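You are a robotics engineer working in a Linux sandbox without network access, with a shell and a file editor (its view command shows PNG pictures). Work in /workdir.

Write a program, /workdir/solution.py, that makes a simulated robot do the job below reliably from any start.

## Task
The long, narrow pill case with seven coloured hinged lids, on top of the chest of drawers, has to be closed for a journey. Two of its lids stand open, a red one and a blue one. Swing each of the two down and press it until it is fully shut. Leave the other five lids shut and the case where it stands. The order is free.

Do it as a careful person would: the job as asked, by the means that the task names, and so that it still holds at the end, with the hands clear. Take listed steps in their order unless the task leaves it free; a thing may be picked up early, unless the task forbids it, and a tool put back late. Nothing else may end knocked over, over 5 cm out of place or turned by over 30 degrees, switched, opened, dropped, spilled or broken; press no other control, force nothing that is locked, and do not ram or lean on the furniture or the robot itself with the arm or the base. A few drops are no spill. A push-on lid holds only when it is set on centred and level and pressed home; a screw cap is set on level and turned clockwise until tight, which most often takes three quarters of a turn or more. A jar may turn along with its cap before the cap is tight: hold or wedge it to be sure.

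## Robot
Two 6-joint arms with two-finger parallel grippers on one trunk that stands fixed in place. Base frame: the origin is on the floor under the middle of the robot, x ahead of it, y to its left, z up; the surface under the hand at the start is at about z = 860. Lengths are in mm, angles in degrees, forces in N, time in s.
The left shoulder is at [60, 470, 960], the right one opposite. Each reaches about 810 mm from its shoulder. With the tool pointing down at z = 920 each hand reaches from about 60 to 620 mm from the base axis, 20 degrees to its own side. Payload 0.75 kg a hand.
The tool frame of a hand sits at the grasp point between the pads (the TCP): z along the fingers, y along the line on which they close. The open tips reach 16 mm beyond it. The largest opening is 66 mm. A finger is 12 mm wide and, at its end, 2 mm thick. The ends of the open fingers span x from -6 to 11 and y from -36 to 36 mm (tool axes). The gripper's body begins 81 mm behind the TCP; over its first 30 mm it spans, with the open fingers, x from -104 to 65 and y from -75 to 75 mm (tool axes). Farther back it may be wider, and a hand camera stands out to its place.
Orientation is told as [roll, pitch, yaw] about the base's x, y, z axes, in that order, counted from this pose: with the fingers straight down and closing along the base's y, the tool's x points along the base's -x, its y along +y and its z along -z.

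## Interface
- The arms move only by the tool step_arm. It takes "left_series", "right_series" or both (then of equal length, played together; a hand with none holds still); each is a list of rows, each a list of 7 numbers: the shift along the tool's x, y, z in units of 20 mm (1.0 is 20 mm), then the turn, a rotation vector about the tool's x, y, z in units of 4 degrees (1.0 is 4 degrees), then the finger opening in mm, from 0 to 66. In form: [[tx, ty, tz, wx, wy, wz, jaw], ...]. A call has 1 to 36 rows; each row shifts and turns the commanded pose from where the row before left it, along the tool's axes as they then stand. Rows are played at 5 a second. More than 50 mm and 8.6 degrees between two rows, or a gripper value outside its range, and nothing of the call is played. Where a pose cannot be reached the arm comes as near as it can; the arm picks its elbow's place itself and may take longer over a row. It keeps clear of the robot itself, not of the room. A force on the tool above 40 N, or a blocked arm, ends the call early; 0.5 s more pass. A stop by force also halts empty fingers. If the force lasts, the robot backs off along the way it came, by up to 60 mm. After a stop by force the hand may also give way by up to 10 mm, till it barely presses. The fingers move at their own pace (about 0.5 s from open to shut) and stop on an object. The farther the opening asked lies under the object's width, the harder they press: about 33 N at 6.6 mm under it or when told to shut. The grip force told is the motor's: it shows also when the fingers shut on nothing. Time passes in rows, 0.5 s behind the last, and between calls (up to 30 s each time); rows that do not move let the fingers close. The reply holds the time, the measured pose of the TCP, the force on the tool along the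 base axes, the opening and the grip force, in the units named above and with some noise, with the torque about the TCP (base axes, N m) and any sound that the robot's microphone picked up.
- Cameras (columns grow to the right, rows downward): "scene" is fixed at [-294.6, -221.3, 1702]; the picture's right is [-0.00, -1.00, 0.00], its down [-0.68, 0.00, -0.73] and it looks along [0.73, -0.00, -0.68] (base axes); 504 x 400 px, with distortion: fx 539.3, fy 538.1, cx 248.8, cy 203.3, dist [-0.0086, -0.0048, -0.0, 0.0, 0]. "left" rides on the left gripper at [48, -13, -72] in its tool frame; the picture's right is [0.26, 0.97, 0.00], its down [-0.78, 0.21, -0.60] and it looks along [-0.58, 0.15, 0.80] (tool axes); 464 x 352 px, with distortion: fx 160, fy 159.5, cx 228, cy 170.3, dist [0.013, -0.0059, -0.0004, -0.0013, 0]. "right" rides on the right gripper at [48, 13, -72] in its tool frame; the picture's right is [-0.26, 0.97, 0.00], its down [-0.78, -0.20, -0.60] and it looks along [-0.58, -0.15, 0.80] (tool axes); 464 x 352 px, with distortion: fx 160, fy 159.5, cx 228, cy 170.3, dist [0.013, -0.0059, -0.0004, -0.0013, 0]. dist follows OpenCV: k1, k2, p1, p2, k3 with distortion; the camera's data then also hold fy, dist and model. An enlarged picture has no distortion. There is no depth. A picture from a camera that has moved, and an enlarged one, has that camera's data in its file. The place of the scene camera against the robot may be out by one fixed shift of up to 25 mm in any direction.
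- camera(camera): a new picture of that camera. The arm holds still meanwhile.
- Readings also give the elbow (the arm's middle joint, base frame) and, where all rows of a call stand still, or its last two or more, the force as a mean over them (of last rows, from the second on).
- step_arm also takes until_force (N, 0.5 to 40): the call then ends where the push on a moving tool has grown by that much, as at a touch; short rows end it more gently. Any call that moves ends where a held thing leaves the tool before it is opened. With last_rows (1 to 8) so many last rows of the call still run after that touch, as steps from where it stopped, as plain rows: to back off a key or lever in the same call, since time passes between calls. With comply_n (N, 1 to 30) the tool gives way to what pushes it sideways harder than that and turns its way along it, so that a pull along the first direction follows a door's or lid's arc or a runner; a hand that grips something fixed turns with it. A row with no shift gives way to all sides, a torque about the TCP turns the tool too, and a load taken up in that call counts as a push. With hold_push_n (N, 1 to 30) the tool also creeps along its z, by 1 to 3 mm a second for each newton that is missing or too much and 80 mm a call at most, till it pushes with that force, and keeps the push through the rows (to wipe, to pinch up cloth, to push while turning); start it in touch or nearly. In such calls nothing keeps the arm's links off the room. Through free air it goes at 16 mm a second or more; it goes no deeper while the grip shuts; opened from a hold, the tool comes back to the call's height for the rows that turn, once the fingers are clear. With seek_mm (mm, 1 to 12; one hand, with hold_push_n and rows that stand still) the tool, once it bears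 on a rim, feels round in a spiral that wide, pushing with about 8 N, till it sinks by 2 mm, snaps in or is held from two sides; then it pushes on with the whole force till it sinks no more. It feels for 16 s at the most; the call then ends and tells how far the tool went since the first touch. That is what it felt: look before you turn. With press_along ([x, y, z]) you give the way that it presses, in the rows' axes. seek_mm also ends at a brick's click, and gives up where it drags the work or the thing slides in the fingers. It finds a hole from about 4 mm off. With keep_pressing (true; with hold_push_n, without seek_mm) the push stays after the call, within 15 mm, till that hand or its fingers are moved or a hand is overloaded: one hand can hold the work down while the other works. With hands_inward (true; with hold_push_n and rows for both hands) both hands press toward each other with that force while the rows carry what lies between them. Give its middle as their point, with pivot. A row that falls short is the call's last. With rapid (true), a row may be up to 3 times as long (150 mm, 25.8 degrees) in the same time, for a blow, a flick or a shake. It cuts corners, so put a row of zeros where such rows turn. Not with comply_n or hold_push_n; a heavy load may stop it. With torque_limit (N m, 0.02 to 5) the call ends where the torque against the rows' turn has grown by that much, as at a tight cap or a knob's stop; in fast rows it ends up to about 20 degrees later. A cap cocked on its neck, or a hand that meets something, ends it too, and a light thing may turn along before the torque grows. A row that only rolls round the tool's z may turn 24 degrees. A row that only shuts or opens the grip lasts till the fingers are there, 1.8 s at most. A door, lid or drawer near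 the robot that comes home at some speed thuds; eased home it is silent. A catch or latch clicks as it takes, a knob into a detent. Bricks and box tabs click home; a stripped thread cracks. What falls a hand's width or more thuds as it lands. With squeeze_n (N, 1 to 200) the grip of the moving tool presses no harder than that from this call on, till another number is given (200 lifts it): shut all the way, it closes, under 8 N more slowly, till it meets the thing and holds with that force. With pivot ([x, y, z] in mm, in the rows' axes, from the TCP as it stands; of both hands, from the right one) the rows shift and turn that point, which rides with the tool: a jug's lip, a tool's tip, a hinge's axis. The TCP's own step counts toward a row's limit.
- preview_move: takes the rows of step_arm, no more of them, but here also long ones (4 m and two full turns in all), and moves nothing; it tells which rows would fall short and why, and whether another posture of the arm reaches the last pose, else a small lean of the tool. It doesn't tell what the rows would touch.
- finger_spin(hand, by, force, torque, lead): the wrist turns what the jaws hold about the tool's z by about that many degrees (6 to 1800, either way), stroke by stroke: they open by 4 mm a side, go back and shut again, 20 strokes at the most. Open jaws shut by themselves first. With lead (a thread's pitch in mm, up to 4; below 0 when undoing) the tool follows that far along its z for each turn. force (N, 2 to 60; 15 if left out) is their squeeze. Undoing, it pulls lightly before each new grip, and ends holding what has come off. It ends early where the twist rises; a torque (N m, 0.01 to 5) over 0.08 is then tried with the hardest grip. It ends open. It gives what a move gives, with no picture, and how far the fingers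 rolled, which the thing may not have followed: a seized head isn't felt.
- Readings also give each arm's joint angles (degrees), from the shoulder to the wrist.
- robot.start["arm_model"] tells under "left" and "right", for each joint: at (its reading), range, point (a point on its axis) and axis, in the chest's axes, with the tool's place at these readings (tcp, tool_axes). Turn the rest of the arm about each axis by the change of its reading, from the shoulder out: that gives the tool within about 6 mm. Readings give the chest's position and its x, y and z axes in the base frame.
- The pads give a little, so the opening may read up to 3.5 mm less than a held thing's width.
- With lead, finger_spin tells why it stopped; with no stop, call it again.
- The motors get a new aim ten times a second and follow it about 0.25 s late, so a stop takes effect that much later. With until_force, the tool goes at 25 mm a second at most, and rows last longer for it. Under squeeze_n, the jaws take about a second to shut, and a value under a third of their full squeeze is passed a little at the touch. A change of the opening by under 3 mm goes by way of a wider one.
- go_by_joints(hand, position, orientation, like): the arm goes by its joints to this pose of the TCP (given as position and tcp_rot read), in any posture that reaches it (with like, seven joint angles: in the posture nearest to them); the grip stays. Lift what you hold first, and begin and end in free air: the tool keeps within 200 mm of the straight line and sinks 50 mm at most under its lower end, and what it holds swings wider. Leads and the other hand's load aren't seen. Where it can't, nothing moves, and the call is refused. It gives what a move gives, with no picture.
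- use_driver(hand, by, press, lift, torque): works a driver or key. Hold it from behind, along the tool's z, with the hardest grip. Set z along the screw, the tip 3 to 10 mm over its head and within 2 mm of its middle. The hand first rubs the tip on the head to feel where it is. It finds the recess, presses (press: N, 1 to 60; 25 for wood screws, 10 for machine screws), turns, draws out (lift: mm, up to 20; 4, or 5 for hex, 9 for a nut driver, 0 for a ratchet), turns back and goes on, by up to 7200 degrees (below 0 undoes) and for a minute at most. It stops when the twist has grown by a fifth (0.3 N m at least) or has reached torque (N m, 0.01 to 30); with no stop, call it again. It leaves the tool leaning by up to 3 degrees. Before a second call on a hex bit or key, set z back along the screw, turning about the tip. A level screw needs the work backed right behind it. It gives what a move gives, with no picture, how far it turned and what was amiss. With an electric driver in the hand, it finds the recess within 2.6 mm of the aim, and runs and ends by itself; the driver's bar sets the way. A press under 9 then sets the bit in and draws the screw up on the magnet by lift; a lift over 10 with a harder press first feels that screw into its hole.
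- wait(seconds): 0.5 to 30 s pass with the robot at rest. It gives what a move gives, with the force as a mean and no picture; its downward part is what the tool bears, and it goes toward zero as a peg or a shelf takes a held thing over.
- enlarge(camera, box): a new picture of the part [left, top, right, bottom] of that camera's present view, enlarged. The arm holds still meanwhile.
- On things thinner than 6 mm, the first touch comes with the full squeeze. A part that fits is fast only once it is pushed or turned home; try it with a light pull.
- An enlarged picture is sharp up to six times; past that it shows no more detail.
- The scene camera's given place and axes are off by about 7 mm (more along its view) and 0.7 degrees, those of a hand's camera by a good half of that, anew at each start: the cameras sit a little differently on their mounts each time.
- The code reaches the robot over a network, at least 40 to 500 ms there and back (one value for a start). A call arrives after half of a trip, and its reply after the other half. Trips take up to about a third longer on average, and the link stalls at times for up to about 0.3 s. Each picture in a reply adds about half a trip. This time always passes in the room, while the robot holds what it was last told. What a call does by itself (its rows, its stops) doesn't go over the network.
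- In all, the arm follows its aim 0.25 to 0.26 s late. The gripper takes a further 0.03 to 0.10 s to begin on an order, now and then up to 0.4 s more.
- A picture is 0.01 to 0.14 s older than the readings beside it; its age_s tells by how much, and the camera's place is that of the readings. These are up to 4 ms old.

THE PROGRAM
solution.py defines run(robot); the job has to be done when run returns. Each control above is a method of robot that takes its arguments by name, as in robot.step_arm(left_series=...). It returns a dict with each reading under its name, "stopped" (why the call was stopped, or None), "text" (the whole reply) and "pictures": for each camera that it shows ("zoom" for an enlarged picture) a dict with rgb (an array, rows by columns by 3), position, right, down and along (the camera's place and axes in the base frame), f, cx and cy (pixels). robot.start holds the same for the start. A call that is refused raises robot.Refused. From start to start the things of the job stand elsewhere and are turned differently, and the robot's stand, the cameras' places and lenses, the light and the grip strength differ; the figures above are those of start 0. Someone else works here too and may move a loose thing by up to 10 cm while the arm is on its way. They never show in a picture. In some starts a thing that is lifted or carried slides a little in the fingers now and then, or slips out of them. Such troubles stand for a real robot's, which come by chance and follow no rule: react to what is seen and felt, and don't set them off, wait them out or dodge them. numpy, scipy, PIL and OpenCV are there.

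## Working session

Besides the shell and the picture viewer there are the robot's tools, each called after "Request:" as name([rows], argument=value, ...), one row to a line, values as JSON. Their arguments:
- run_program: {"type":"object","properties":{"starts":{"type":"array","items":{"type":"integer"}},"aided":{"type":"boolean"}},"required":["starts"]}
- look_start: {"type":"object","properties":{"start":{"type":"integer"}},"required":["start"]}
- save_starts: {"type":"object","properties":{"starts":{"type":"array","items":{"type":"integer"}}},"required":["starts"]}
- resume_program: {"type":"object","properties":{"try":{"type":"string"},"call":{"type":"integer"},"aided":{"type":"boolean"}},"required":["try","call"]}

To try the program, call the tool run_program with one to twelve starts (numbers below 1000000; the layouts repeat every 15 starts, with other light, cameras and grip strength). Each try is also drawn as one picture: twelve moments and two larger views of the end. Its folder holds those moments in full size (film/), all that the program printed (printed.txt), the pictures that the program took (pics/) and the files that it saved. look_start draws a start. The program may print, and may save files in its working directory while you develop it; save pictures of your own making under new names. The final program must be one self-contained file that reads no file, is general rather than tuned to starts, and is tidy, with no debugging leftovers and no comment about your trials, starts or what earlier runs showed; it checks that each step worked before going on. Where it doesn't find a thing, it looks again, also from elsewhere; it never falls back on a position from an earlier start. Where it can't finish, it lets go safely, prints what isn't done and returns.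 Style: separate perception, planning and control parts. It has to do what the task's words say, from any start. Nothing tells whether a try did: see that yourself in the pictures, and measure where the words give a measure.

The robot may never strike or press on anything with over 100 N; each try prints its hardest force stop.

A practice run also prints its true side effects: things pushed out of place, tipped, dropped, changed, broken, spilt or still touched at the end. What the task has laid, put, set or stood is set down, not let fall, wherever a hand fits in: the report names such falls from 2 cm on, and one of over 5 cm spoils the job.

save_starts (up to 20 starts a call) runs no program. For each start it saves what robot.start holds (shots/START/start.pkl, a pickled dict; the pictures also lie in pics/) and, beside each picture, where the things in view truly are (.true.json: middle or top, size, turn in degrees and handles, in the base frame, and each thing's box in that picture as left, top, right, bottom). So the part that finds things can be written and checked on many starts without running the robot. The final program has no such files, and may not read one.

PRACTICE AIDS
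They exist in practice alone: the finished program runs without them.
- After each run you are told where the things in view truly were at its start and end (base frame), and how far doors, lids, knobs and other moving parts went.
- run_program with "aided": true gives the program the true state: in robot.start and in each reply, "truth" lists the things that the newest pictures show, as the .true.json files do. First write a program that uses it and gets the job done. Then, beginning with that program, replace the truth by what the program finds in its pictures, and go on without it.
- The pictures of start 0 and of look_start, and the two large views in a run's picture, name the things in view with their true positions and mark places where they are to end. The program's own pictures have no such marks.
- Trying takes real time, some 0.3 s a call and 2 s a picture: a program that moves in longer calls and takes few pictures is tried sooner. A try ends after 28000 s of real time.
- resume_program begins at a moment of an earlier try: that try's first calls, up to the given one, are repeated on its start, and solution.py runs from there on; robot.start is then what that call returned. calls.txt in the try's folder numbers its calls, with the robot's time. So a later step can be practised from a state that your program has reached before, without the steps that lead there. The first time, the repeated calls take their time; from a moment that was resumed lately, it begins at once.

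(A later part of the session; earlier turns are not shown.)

```bash
cd /workdir; ls; wc -l src/*.py; cat dev/build.sh; cat dev/t15.py
```

```text
dev
pics
runs
shots
solution.py
src
start0
   17 src/a_head.py
  200 src/b_geometry.py
  382 src/c_perception.py
  174 src/d_space.py
  257 src/e_planning.py
  397 src/f_control.py
 1427 total
cd /workdir; if [ "$1" = final ]; then cat src/*.py > solution.py; else cat src/*.py dev/wrap.py > solution.py; fi; python -c "import solution"
# refit every logged sighting with the present code, and probe seems_shifted
exec(open('/workdir/dev/an.py').read().split("if __name__")[0])
from multiprocessing import Pool
def one(d):
    st,L=load(d); out=[]; shut=set(); lid=None; n=0; still=[]; e=[]
    for t,k in L:
        if t=='plan': lid=k['lid']
        if t=='call' and 'click' in str(k['reply'].get('heard')): shut.add(lid)
        if t=='call' and k['name']=='camera': whole=Picture(k['reply']['pictures'][k['args']['camera']]); name=k['args']['camera']
        if t=='call' and k['name']=='enlarge': zoom=k['reply']['pictures']['zoom']
        if t=='sight' and k['sighting']:
            g=spot_case(whole) or k['expected']; S=CaseFitter(Picture(zoom,whole.balance)).fit(g,14,np.radians(1 if name=='scene' else 3.5)); n+=1
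            if S is None or not S.trustworthy(): out.append('LOST'); continue
            for l in (0,4):
                err=np.degrees(S.angles[l])-(0 if l in shut else 110)
                if S.shows_angle(l): e.append(err)
                if abs(err)>6 and S.support[l]>.4: out.append('%s l%d %s e%.0f sup%.1f spr%.1f'%(name,l,'shut' if l in shut else 'open',err,S.support[l],np.degrees(S.spread[l])))
        if t=='still':
            still.append(name[0]+str(int(seems_shifted(whole,k['case'])))+':'+'/'.join(str(sum(seems_shifted(whole,k['case']@Pose(np.eye(3),r*np.array([x,y,0.]))) for x,y in((1,0),(-1,0),(0,1),(0,-1)))) for r in (20,60)))
    return '%s n%d rms %.1f %s | %s'%(os.path.basename(d),n,np.sqrt(np.mean(np.square(e))),'; '.join(out),' '.join(still))
with Pool(4) as p: print(*p.map(one,sorted(sum([glob.glob(f'/workdir/runs/{a}*') for a in sys.argv[1:]],[]))),sep='\n')
```

```bash
cd /workdir; cat src/a_head.py src/b_geometry.py src/c_perception.py
```

```text
"""Shut the two open lids of a weekly pill case.

The hand cameras find the case and map the free space round it.  For each open lid a
posture is chosen that keeps the arm clear of the things nearby; the shut fingers go
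down behind the lid, swing it over its hinge and press it home.  Lengths are in mm.
"""
from dataclasses import dataclass

import cv2
import numpy as np
from scipy import ndimage
from scipy.optimize import least_squares
from scipy.spatial.transform import Rotation

UP = np.array([0.0, 0.0, 1.0])
TOOL_DOWN = np.diag([-1.0, 1.0, -1.0])   # tool axes at roll = pitch = yaw = 0
SURFACE_Z = 860.0                        # top of the chest of drawers


# ======================================================================================
# Geometry: poses, the arm and the hand
# ======================================================================================

def unit(v):
    return v / np.maximum(np.linalg.norm(v, axis=-1, keepdims=True), 1e-9)


def dot(a, b):
    return np.sum(a * b, axis=-1)


def turn(axis, angle):
    return Rotation.from_rotvec(axis * np.asarray(angle)[..., None]).as_matrix()


def turn_z(angle):
    return turn(UP, angle)


def turned(vector, axis, angle):
    """A vector that is square to a unit axis, turned about it."""
    return np.cos(angle)[..., None] * vector + np.sin(angle)[..., None] * np.cross(axis, vector)


def angle_between(R1, R2):
    return Rotation.from_matrix(R1.T @ R2).magnitude()


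def wrap(angle):
    return (angle + np.pi) % (2 * np.pi) - np.pi


@dataclass
class Pose:
    """A frame, or a stack of frames: axes are the columns of R, the origin is p."""
    R: np.ndarray
    p: np.ndarray

    def __matmul__(self, other):
        return Pose(self.R @ other.R, self.p + (self.R @ other.p[..., None])[..., 0])

    def __getitem__(self, index):
        return Pose(self.R[index], self.p[index])

    def inverse(self):
        Rt = np.swapaxes(self.R, -1, -2)
        return Pose(Rt, -(Rt @ self.p[..., None])[..., 0])

    def place(self, points):
        """Points given in this frame, told in the parent frame."""
        return points @ np.swapaxes(self.R, -1, -2) + self.p[..., None, :]

    def shifted(self, shift):
        p = self.p + shift
        return Pose(np.broadcast_to(self.R, p.shape + (3,)).copy(), p)


def attitude(direction, yaw):
    """Tool axes for fingers that point along direction, turned by yaw about it."""
    axis = np.cross(-UP, direction)
    tilt = np.arctan2(np.linalg.norm(axis, axis=-1), -direction[..., 2])
    return turn(unit(axis), tilt) @ turn_z(yaw) @ TOOL_DOWN


def yaw_of(R):
    """The yaw that attitude() takes to give these axes."""
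    flat = attitude(R[..., 2], np.zeros(R.shape[:-2]))
    return np.arctan2(dot(R[..., 1], flat[..., 0]), dot(R[..., 1], flat[..., 1]))


FINGERTIP = np.array([2.5, 0.0, 16.0])   # middle of the shut fingers' end, tool axes
FINGER_LENGTH = 71.0                     # from the end to the widest place
FINGER_END = np.array([5.5, 2.0])        # half sizes of the shut pair along x and y ...
FINGER_ROOT = np.array([27.0, 26.0])     # ... and at its widest place
JAW_OPEN = 66.0


def fingertip(tool):
    return tool.p + tool.R @ FINGERTIP


def finger_section(back):
    return FINGER_END + (FINGER_ROOT - FINGER_END) * np.clip(back / FINGER_LENGTH, 0, 1)


def finger_corners(back, jaw=0.0):
    """Corners of the fingers' cross-section, that far back from their end."""
    half = finger_section(back)
    return np.array([FINGERTIP + [sx * half[0], sy * (half[1] + jaw / 2), -back]
                     for sx in (-1, 1) for sy in (-1, 1)])


def hand_spheres(side, jaw):
    """Centres (tool axes) and radii of balls that together cover the hand."""
    balls = []
    for back in (3, 12, 22, 34, 46, 58, 71, 85):
        radius = 2.0 + 0.12 * back
        for corner in finger_corners(back, jaw):
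            inward = np.sign(corner - FINGERTIP) * [0.7 * radius, 0.7 * radius, 0]
            balls.append([*(corner - inward), radius])
    for y in np.linspace(-66, 66, 7):                                # the fingers' rail
        balls += [[x, y, -89, 17] for x in (-24, -5, 14)]
    balls.append([55, -14 * side, -85, 14])                          # hand camera
    balls += [[-14, 0, -120, 35], [-52, 0, -130, 20]]                # motor and bracket
    balls += [[x, y, z, 21] for x, z in ((-77, -123), (-96, -116)) for y in (-11, 11)]
    balls += [[0, 0, z, 38] for z in (-150, -175, -200)]             # wrist
    balls = np.array(balls)
    return balls[:, :3], balls[:, 3]


class Arm:
    """Closed-form kinematics of one arm, elbow up, built from the robot's own model."""

    STRETCH_RESERVE = 14.0
    LINK_RADIUS = 34.0

    def __init__(self, name, start):
        model = start["arm_model"][name]
        points = np.array(model["point"])
        self.name = name
        self.side = 1 if name == "left" else -1
        self.shoulder = np.array(start["chest position"]) + points[1]
        self.upper = np.linalg.norm(points[3] - points[1])
        self.fore = np.linalg.norm(points[5] - points[3])
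        self.hand = np.linalg.norm(np.array(model["tcp"]) - points[5])
        moving = [0, 1, 3, 4, 5, 6]
        tool = Pose(np.array(model["tool_axes"]).T, np.array(start["chest position"]) + model["tcp"])
        zero = np.radians(model["at"])[moving] - self.solve(tool)[0]
        zero[[0, 3, 4, 5]] = 0.0
        self.limits = np.radians(model["range"])[moving] - zero[:, None]
        self.limits[4, 0] = 0.15       # the wrist stays bent one way, off its singular posture

    def solve(self, tool):
        """Joint angles, elbow and wrist for tool poses."""
        along = tool.R[..., 2]
        wrist = tool.p - self.hand * along
        span = wrist - self.shoulder
        length = np.linalg.norm(span, axis=-1)
        outward = unit(span * [1, 1, 0])
        opening = (self.upper ** 2 + length ** 2 - self.fore ** 2) / (2 * self.upper * length)
        rise = np.arcsin(span[..., 2] / length) + np.arccos(np.clip(opening, -1, 1))
        upper = np.cos(rise)[..., None] * outward + np.sin(rise)[..., None] * UP
        elbow = self.shoulder + self.upper * upper
        fore = unit(wrist - elbow)
        hinge, bend = np.cross(UP, outward), unit(np.cross(fore, along))
        joints = np.stack([
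            np.arctan2(outward[..., 1], outward[..., 0]),
            np.pi / 2 - rise,
            np.arccos(np.clip(dot(upper, fore), -1, 1)),
            np.arctan2(dot(np.cross(hinge, bend), fore), dot(hinge, bend)),
            np.arccos(np.clip(dot(fore, along), -1, 1)),
            np.arctan2(dot(np.cross(bend, tool.R[..., 1]), along), dot(bend, tool.R[..., 1])),
        ], axis=-1)
        return joints, elbow, wrist

    def tool_at(self, joints):
        """Tool poses for joint angles."""
        swing, dip, elbow, twist, bend, roll = np.moveaxis(joints, -1, 0)
        hinge = turned(np.array([0.0, 1.0, 0.0]), UP, swing)
        upper = turned(UP, hinge, dip)
        fore = turned(upper, hinge, elbow)
        across = turned(hinge, fore, twist)
        along = turned(fore, across, bend)
        closing = turned(across, along, roll)
        return Pose(np.stack([np.cross(closing, along), closing, along], axis=-1),
                    self.shoulder + self.upper * upper + self.fore * fore + self.hand * along)

    def reaches(self, tool, reserve=1.0):
        """Whether poses lie within the arm's stretch and its joints' ranges, with a reserve."""
        joints, _, wrist = self.solve(tool)
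        margin = reserve * np.radians([10, 4, 4, 20, 6, 20])
        inside = (joints > self.limits[:, 0] + margin) & (joints < self.limits[:, 1] - margin)
        stretch = np.linalg.norm(wrist - self.shoulder, axis=-1)
        longest = self.upper + self.fore - max(reserve * self.STRETCH_RESERVE, 3.0)
        return inside.all(axis=-1) & (stretch < longest) & (stretch > 200)

    def spheres(self, tool, jaw):
        """Centres (base frame) and radii of balls that cover the hand and the forearm."""
        centres, radii = hand_spheres(self.side, jaw)
        _, elbow, wrist = self.solve(tool)
        share = np.linspace(0.1, 1.0, 9)[:, None]
        forearm = wrist[..., None, :] + share * (elbow - wrist)[..., None, :]
        return (np.concatenate([tool.place(centres), forearm], axis=-2),
                np.concatenate([radii, np.full(len(share), self.LINK_RADIUS)]))

    def path(self, start, end, step=24.0, swing=np.radians(6)):
        """Poses along the straight way, rolling the way round that the last joint allows."""
        joints = self.solve(start)[0], self.solve(end)[0]
        roll = (joints[1][0] - joints[1][5]) - (joints[0][0] - joints[0][5])
        yaw = yaw_of(start.R)
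        roll += wrap(yaw_of(end.R) - yaw - roll)
        lean = np.arccos(np.clip(start.R[:, 2] @ end.R[:, 2], -1, 1))
        count = int(np.ceil(max(np.linalg.norm(end.p - start.p) / step,
                                1.1 * np.hypot(roll, lean) / swing, 1)))
        share = np.arange(1, count + 1) / count
        along = unit(start.R[:, 2] + share[:, None] * (end.R[:, 2] - start.R[:, 2]))
        return Pose(attitude(along, yaw + share * roll), start.p + share[:, None] * (end.p - start.p))


# ======================================================================================
# Perception: pictures, the pill case, the fingertips and the free space
# ======================================================================================

# The case's frame has its origin on the surface under the case's middle, x along the
# row from the red lid to the purple one, y toward the hinges and z up.
LID_NAMES = ("red", "orange", "yellow", "green", "blue", "indigo", "purple")
LID_HUES = (0, 28, 47, 125, 198, 249, 296)
LID_SATURATIONS = (0.60, 0.68, 0.62, 0.35, 0.40, 0.35, 0.35)    # at a lid's rim
HUE_RANGES = ((-14, 13), (-11, 9), (-10, 16), (-35, 30), (-25, 22), (-22, 21), (-24, 30))
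TASK_LIDS = (0, 4)
OTHER_LIDS = (1, 2, 3, 5, 6)
LID_PITCH, LID_WIDTH, LID_LENGTH = 26.0, 24.0, 42.0
LID_TOP, LID_BOTTOM = 1.75, 0.0          # the lid's two faces, from the hinge's height
TAB_WIDTH, TAB_LENGTH, TAB_BOTTOM = 14.0, 3.4, -0.6
HINGE_Y, HINGE_Z = 21.0, 23.0
LID_WIDEST = np.radians(125)
WOOD = np.array([1.0, 0.745, 0.49])      # the surface's colour under neutral light


def lid_frame(lid, angle):
    """A lid's frame in the case's: origin on the hinge, the lid lies along -y."""
    return Pose(Rotation.from_rotvec([-angle, 0, 0]).as_matrix(),
                np.array([(lid - 3) * LID_PITCH, HINGE_Y, HINGE_Z]))


def box_corners(xs, ys, zs):
    return np.array([[x, y, z] for x in xs for y in ys for z in zs], float)


LID_BOX = box_corners((-LID_WIDTH / 2, LID_WIDTH / 2), (-LID_LENGTH, 0), (LID_BOTTOM, LID_TOP))
CASE_BOX = box_corners((-92, 92), (-21, 21), (0, HINGE_Z + LID_BOTTOM))
CASE_OUTLINE = np.vstack([box_corners(np.linspace(-92, 92, 8), (-25, 21), (0, 25)),
                          box_corners((-92, -64, 12, 40), (38,), (66,))])


def ramp(value, low, high):
    return np.clip((value - low) / (high - low), 0, 1)


def sample(image, pixels):
    """The image's values at pixels (..., 2); zero outside it."""
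    flat = np.nan_to_num(pixels.reshape(-1, 2), nan=-9.0)
    values = ndimage.map_coordinates(image, [flat[:, 1], flat[:, 0]], order=1, prefilter=False)
    return values.reshape(pixels.shape[:-1])


class Picture:
    """One picture, with its camera's pose as the robot tells it."""

    def __init__(self, data, balance=None):
        self.rgb = np.asarray(data["rgb"], np.float32)
        self.size = np.array(self.rgb.shape[1::-1])
        self.focal = np.array([data["f"], data.get("fy", data["f"])])
        self.centre = np.array([data["cx"], data["cy"]])
        self.distortion = np.asarray(data.get("dist", np.zeros(5)), float)
        axes = np.stack([data["right"], data["down"], data["along"]], axis=1)
        self.camera = Pose(Rotation.from_matrix(axes).as_matrix(), np.array(data["position"], float))
        self.balance = self.white_balance() if balance is None else balance
        self.smooth = cv2.GaussianBlur(self.rgb, (0, 0), 0.6) * self.balance
        self.hue, self.saturation, self.value = cv2.split(cv2.cvtColor(self.smooth, cv2.COLOR_RGB2HSV))

    def white_balance(self):
        """Gains that give the wood in view its usual colour."""
        r, g, b = np.log(cv2.blur(self.rgb, (5, 5))[::3, ::3].reshape(-1, 3).T + 1)
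        wood = (r - g > 0.2) & (r - g < 0.45) & (g - b > 0.27) & (g - b < 0.65) & (g > np.log(30))
        if wood.sum() < 200:
            return np.ones(3, np.float32)
        seen = np.exp([np.median((r - g)[wood]), 0.0, np.median((b - g)[wood])])
        return (WOOD / WOOD[1] / seen).astype(np.float32)

    def project(self, points, camera=None):
        """Pixels of points in the camera's parent frame; NaN for those far out of view."""
        local = (camera or self.camera).inverse().place(points.reshape(-1, 3))
        x, y = (local[:, :2] / np.maximum(local[:, 2:], 1e-6)).T
        r2 = np.where(x * x + y * y < 4.0, x * x + y * y, np.nan)
        k1, k2, p1, p2, k3 = self.distortion
        radial = 1 + r2 * (k1 + r2 * (k2 + r2 * k3))
        bent = np.stack([x * radial + 2 * p1 * x * y + p2 * (r2 + 2 * x * x),
                         y * radial + p1 * (r2 + 2 * y * y) + 2 * p2 * x * y], axis=-1)
        return (bent * self.focal + self.centre).reshape(points.shape[:-1] + (2,))

    def inside(self, pixels, margin=0.0):
        return ((pixels >= margin) & (pixels <= self.size - 1 - margin)).all(axis=-1)

    def lid_colour(self, lid):
        """How much each pixel has that lid's colour, from 0 to 1."""
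        off = (self.hue - LID_HUES[lid] + 180) % 360 - 180
        low, high = HUE_RANGES[lid]
        rim = LID_SATURATIONS[lid]
        return (ramp(off, low - 3, low + 3) * ramp(-off, -high - 3, -high + 3)
                * ramp(self.saturation, rim - 0.1, rim + 0.1) * ramp(self.value, 22, 36))


def spot_case(picture):
    """Rough pose of the case from the row of its shut lids' colours, or None."""
    cell = 3.0
    xs, ys = np.arange(150, 800, cell), np.arange(-600, 600, cell)
    level = np.stack(np.meshgrid(xs, ys, [SURFACE_Z + HINGE_Z], indexing="ij"), axis=-1)[:, :, 0]
    pixels = picture.project(level)
    maps = {}
    for lid in OTHER_LIDS:
        colour = cv2.morphologyEx(sample(picture.lid_colour(lid), pixels), cv2.MORPH_CLOSE, np.ones((5, 5)))
        maps[lid] = np.sqrt(cv2.GaussianBlur(colour, (0, 0), 11 / cell))
    near = cv2.dilate((maps[3] + maps[2] + maps[5] > 0.45).astype(np.uint8), np.ones((37, 37), np.uint8))
    places = np.argwhere(near[::2, ::2]) * 2
    if not len(places):
        return None
    best_score, best = 2.3, None
    for yaw in np.radians(np.arange(0, 360, 4)):
        row = np.array([np.cos(yaw), np.sin(yaw)]) * LID_PITCH / cell
        score = 0.0
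        for lid in OTHER_LIDS:
            i, j = np.clip(np.rint(places + (lid - 3) * row), 0, [len(xs) - 1, len(ys) - 1]).astype(int).T
            score = score + maps[lid][i, j]
        if score.max() > best_score:
            i, j = places[score.argmax()]
            best_score, best = score.max(), Pose(turn_z(yaw), np.array([xs[i], ys[j], SURFACE_Z]))
    return best


def lid_rim(lid, angles, eye):
    """Points on a lid's outline as seen from eye, and their outward ways (lid's frame)."""
    half, tab = LID_WIDTH / 2, TAB_WIDTH / 2
    along = -np.linspace(4, LID_LENGTH - 4, 8)
    rim = [(side * half, y, side, 0) for side in (-1, 1) for y in along]
    rim += [(x, 0, 0, 1) for x in np.linspace(-9, 9, 7)]
    rim += [(x, -LID_LENGTH - TAB_LENGTH, 0, -1) for x in np.linspace(2.5 - tab, tab - 2.5, 5)]
    rim += [(side * (half + tab) / 2, -LID_LENGTH, 0, -1) for side in (-1, 1)]
    rim = np.array(rim)
    points = np.column_stack([rim[:, :2], np.zeros(len(rim))])
    outward = np.column_stack([rim[:, 2:], np.zeros(len(rim))])
    sight = lid_frame(lid, angles[lid]).inverse().place(eye[None])[0] - points
    flank_shows = dot(sight, outward) > 0
    for side in (-1, 1):                   # a neighbour level with it covers the flank
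        if 0 <= lid + side < 7 and abs(angles[lid + side] - angles[lid]) < 0.1:
            flank_shows &= outward[:, 0] != side
    on_tab = points[:, 1] < -LID_LENGTH
    points[:, 2] = np.where(flank_shows == (sight[:, 2] > 0), np.where(on_tab, TAB_BOTTOM, LID_BOTTOM), LID_TOP)
    return points, outward


def blocked(points, eye, corners):
    """Whether the lines from points to eye pass through a box that lies along the axes."""
    way = eye - points
    way = np.where(np.abs(way) < 1e-9, 1e-9, way)
    ends = (np.stack([corners.min(axis=0), corners.max(axis=0)])[:, None] - points) / way
    return np.maximum(ends.min(axis=0).max(axis=1), 0.004) < np.minimum(ends.max(axis=0).min(axis=1), 1)


def hidden_by_case(points, eye, angles, own_lid):
    """Whether the case's body or another lid hides these points (case's frame)."""
    hidden = blocked(points, eye, CASE_BOX * [0.99, 0.95, 0.97])
    for lid, angle in enumerate(angles):
        if lid != own_lid and angle > 0.1:
            into = lid_frame(lid, angle).inverse()
            hidden |= blocked(into.place(points), into.place(eye[None])[0], LID_BOX * [1.15, 1.12, 2])
    return hidden


@dataclass
class Sighting:
    """The case as one picture shows it."""
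    picture: Picture
    case: Pose             # in the base frame, going by the camera's told pose
    angles: np.ndarray     # how far each lid stands open
    support: np.ndarray    # share of each lid's outline that was found
    spread: np.ndarray     # uncertainty of each lid's angle

    @property
    def camera(self):
        """The camera in the case's frame."""
        return self.case.inverse() @ self.picture.camera

    def levelled(self):
        """The case's pose once the camera is turned so that the case lies flat."""
        up = self.case.R[:, 2]
        level = turn(unit(np.cross(up, UP)), np.arccos(min(up[2], 1.0)))
        eye = self.picture.camera.p
        return Pose(level @ self.case.R, eye + level @ (self.case.p - eye))

    def trustworthy(self):
        """Whether enough of the case was found, and in a pose that it can have."""
        return (np.sum(self.support[list(OTHER_LIDS)] > 0.55) >= 3 and self.case.R[2, 2] > np.cos(np.radians(10))
                and abs(self.levelled().p[2] - SURFACE_Z) < 40)

    def shows_angle(self, lid):
        return self.support[lid] > 0.5 and self.spread[lid] < np.radians(2.5)

    def shows_shut(self, lid, clicked):
        """Whether a lid is seen to be down; without its catch's click it has to lie quite flat."""
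        return self.support[lid] > 0.4 and self.angles[lid] < np.radians(15 if clicked else 2.5)


def case_box(picture, case):
    """The part of the picture that holds the case, or None."""
    pixels = picture.project(case.place(CASE_OUTLINE))
    pixels = pixels[np.isfinite(pixels).all(axis=-1)]
    if not len(pixels):
        return None
    low = np.maximum(pixels.min(axis=0) - 16, 0).astype(int)
    high = np.minimum(pixels.max(axis=0) + 16, picture.size).astype(int)
    return [*low.tolist(), *high.tolist()] if (high - low > 30).all() else None


def upright(sightings):
    """The case's mean pose on the surface."""
    poses = [sighting.levelled() for sighting in sightings]
    x, y, _ = np.mean([pose.p for pose in poses], axis=0)
    row = np.sum([pose.R[:, 0] for pose in poses], axis=0)
    return Pose(turn_z(np.arctan2(row[1], row[0])), np.array([x, y, SURFACE_Z]))


def has_moved(case, sighting):
    """Whether the case is seen farther from this pose than the readings' errors explain."""
    now = upright([sighting])
    return np.linalg.norm(now.p - case.p) > 45 or angle_between(now.R, case.R) > np.radians(12)


def seems_shifted(picture, case):
    """Whether the shut lids' colours fit clearly better elsewhere; part of the case may be hidden."""
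    cell = 2.0
    ticks = np.arange(-200, 201, cell)
    level = np.stack(np.meshgrid(ticks, ticks, [HINGE_Z + LID_TOP], indexing="ij"), axis=-1)[:, :, 0]
    pixels = picture.project(case.place(level))
    fit = 0.0
    for lid in (1, 2, 5, 6):               # green is left out as too common a colour
        share = cv2.blur(sample(picture.lid_colour(lid), pixels), (21, 13))
        fit = fit + np.roll(share, round((3 - lid) * LID_PITCH / cell), axis=0)
    away = np.linalg.norm(level[..., :2], axis=-1)
    return fit[away < 120].max() > 1.1 * fit[away < 6].max() + 0.3


def lid_angles(sightings):
    """The lids' angles that several sightings agree on."""
    angles = np.zeros(7)
    for lid in TASK_LIDS:
        clear = [sighting for sighting in sightings if sighting.shows_angle(lid)]
        clear = clear or [min(sightings, key=lambda sighting: sighting.spread[lid])]
        angles[lid] = np.median([sighting.angles[lid] for sighting in clear])
    return angles


class CaseFitter:
    """Fits the case's pose and its lids' angles to the outlines of the lids' colours."""

    def __init__(self, picture):
        self.picture = picture
        self.plain_colours = [picture.lid_colour(lid) for lid in range(7)]
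        self.colours = list(self.plain_colours)
        self.finger = (picture.value < 0.42 * np.percentile(picture.value, 80)) & (picture.saturation < 0.3)
        self.finger = self.finger.astype(np.float32)

    def fit(self, guess, leeway, tilt_leeway=np.radians(4)):
        """leeway (mm) and tilt_leeway tell how far the guess may be out."""
        case, angles = guess, np.zeros(7)
        sigma = np.array([max(leeway, 3.0)] * 3 + [tilt_leeway] * 3 + [1.0, 1.0]) * 1.5
        for lid in OTHER_LIDS:
            self.colours[lid] = self.without_lettering(case, lid, leeway)
        stages = [(r, OTHER_LIDS) for r in (20, 14, 9, 6, 4) if r < 2 * leeway or r == 4]
        stages += [(r, range(7)) for r in (4, 3, 2.5)]
        searched = False
        for reach, lids in stages:
            if len(lids) == 7 and not searched:
                for lid in TASK_LIDS:
                    self.colours[lid] = np.maximum(self.plain_colours[lid], self.without_lettering(case, lid, 0))
                    angles[lid] = self.best_angle(case, lid)
                searched = True
            edges = self.find_edges(case, angles, lids, reach)
            if len(edges[0]) < 12:
                return None
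            for _ in range(3):
                case, angles, misfit, spread = self.improve(guess, sigma, case, angles, edges, reach)
        support = np.bincount(edges[0][np.abs(misfit) < 1.0], minlength=7) / 30.0
        return Sighting(self.picture, case, angles, support, spread)

    def without_lettering(self, case, lid, leeway):
        """A shut lid's colour near its expected place, with the white letters filled in."""
        picture, colour = self.picture, self.plain_colours[lid]
        corners = (case @ lid_frame(lid, 0)).place(LID_BOX)
        pixels = picture.project(corners)
        if not np.isfinite(pixels).all():
            return np.zeros_like(colour)
        scale = picture.focal[0] / ((corners.mean(axis=0) - picture.camera.p) @ picture.camera.R[:, 2])
        outside = np.ones(colour.shape, np.uint8)
        cv2.fillConvexPoly(outside, cv2.convexHull(np.rint(pixels).astype(np.int32)), 0)
        distance = cv2.distanceTransform(outside, cv2.DIST_L2, 3) / scale
        colour = colour * (distance < 6 + 1.5 * leeway)
        gap = np.ones((2 * int(1.5 * scale + 0.7) + 1,) * 2, np.uint8)
        count, labels = cv2.connectedComponents(cv2.dilate((colour > 0.5).astype(np.uint8), gap))
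        if count < 2:
            return colour
        share = np.bincount(labels.ravel(), (colour / (1 + distance)).ravel())[1:]
        patch = cv2.findNonZero(((labels == 1 + share.argmax()) & (colour > 0.5)).astype(np.uint8))
        filled = cv2.fillConvexPoly(np.zeros(colour.shape, np.uint8), cv2.convexHull(patch), 1)
        core = cv2.distanceTransform(filled, cv2.DIST_L2, 3) > max(1.8 * scale, 1.2)
        return np.maximum(colour * (labels == 1 + share.argmax()), core).astype(np.float32)

    def best_angle(self, case, lid):
        """The opening at which the lid's outline holds the most of its colour."""
        colour = self.colours[lid]
        places = np.array([[x, -y, 0.8] for x in np.linspace(-10.5, 10.5, 6) for y in np.linspace(2, 41, 14)])
        trials = np.radians(np.arange(0, 127, 2.0))
        pixels = np.stack([self.picture.project((case @ lid_frame(lid, a)).place(places)) for a in trials])
        covered = sample(colour, pixels).mean(axis=1)
        length = np.linalg.norm(pixels[:, 13] - pixels[:, 0], axis=-1)
        across = np.linalg.norm(pixels[:, 77] - pixels[:, 7], axis=-1)
        extent = np.nan_to_num(np.sqrt(length * across))
        return trials[np.argmax((covered - 0.3) * extent)]

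    def find_edges(self, case, angles, lids, reach):
        """Look across the expected outlines, reach mm either way, for where each colour ends."""
        picture = self.picture
        eye = case.inverse().place(picture.camera.p[None])[0]
        found = []
        for lid in lids:
            points, outward = lid_rim(lid, angles, eye)
            frame = lid_frame(lid, angles[lid])
            free = ~hidden_by_case(frame.place(points), eye, angles, lid)
            placed = (case @ frame).place
            pixels = picture.project(placed(points))
            tangent = unit(picture.project(placed(points + np.cross(UP, outward))) - pixels)
            step = picture.project(placed(points + outward)) - pixels
            normal = tangent[:, ::-1] * [1, -1]
            normal *= np.sign(dot(normal, step))[:, None]
            scale = picture.focal[0] / ((placed(points) - picture.camera.p) @ picture.camera.R[:, 2])
            offsets = np.arange(-reach - 2.0, reach + 3.01, 0.25)
            line = pixels[:, None] + (offsets * scale[:, None])[..., None] * normal[:, None]
            profile = np.cumsum(sample(self.colours[lid], line), axis=1)
            inner = (profile[:, 6:-12] - profile[:, :-18]) / 6
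            outer = (profile[:, 18:] - profile[:, 6:-12]) / 12
            where = offsets[6:-12] + 0.125
            contrast = inner - outer
            pick = np.argmax(contrast * (1 - 0.3 * (where / reach) ** 2), axis=1)
            edge = pixels + (where[pick] * scale)[:, None] * normal
            if reach <= 3:
                edge = self.sharpen(edge, normal, scale)
            beyond = edge + 1.5 * scale[:, None] * normal
            good = (free & (contrast[np.arange(len(pick)), pick] > 0.3) & (np.abs(where[pick]) < reach)
                    & picture.inside(beyond, 2) & (sample(self.finger, beyond) < 0.5))
            found.append([x[good] for x in (np.full(len(points), lid), points, edge, normal / scale[:, None])])
        return [np.concatenate(part) for part in zip(*found)]

    def sharpen(self, edge, normal, scale):
        """Move edge points to where the colour is half way between its two sides."""
        window = np.maximum(1.2 * scale, 2.0)
        line = edge[:, None] + (np.linspace(-1, 1, 13) * window[:, None])[..., None] * normal[:, None]
        colour = np.stack([sample(self.picture.rgb[..., c], line) for c in range(3)], axis=-1)
        colour -= colour.mean(axis=-1, keepdims=True)
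        change = (colour[:, 0] - colour[:, -1])[:, None]
        share = dot(colour - colour[:, -1:], change) / np.maximum(dot(change, change), 1.0)
        return edge + ((2 * np.clip(share, 0, 1).mean(axis=1) - 1) * window)[:, None] * normal

    def improve(self, guess, sigma, case, angles, edges, reach):
        """One robust Gauss-Newton step; also gives the misfits (mm) and the angles' spread."""
        lids, points, pixels, normals = edges

        def moved(change):
            opened = angles.copy()
            opened[list(TASK_LIDS)] += change[6:]
            return case @ Pose(Rotation.from_rotvec(change[3:6]).as_matrix(), change[:3]), opened

        def misfit(change):
            pose, opened = moved(change)
            frames = Pose(Rotation.from_rotvec(np.outer(-opened, [1, 0, 0])).as_matrix(),
                          np.array([lid_frame(lid, 0).p for lid in range(7)]))[lids]
            placed = pose.place(frames.place(points[:, None])[:, 0])
            return np.nan_to_num(dot(self.picture.project(placed) - pixels, normals))

        nudges = np.diag([0.1] * 3 + [1e-3] * 5)
        now = misfit(np.zeros(8))
        slopes = np.stack([(misfit(n) - now) / n.sum() for n in nudges], axis=1)
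        weight = (3.0 / reach) ** 2 / (1 + (now / (0.3 * reach)) ** 2)
        drift = guess.inverse() @ case
        drift = np.concatenate([drift.p, Rotation.from_matrix(drift.R).as_rotvec(), [0, 0]])
        stiffness = slopes.T @ (weight[:, None] * slopes) + np.diag(sigma ** -2)
        change = -np.linalg.solve(stiffness, slopes.T @ (weight * now) + drift / sigma ** 2)
        spread = np.zeros(7)
        spread[list(TASK_LIDS)] = np.sqrt(np.diag(np.linalg.inv(stiffness))[6:])
        return *moved(change), misfit(change), spread
```

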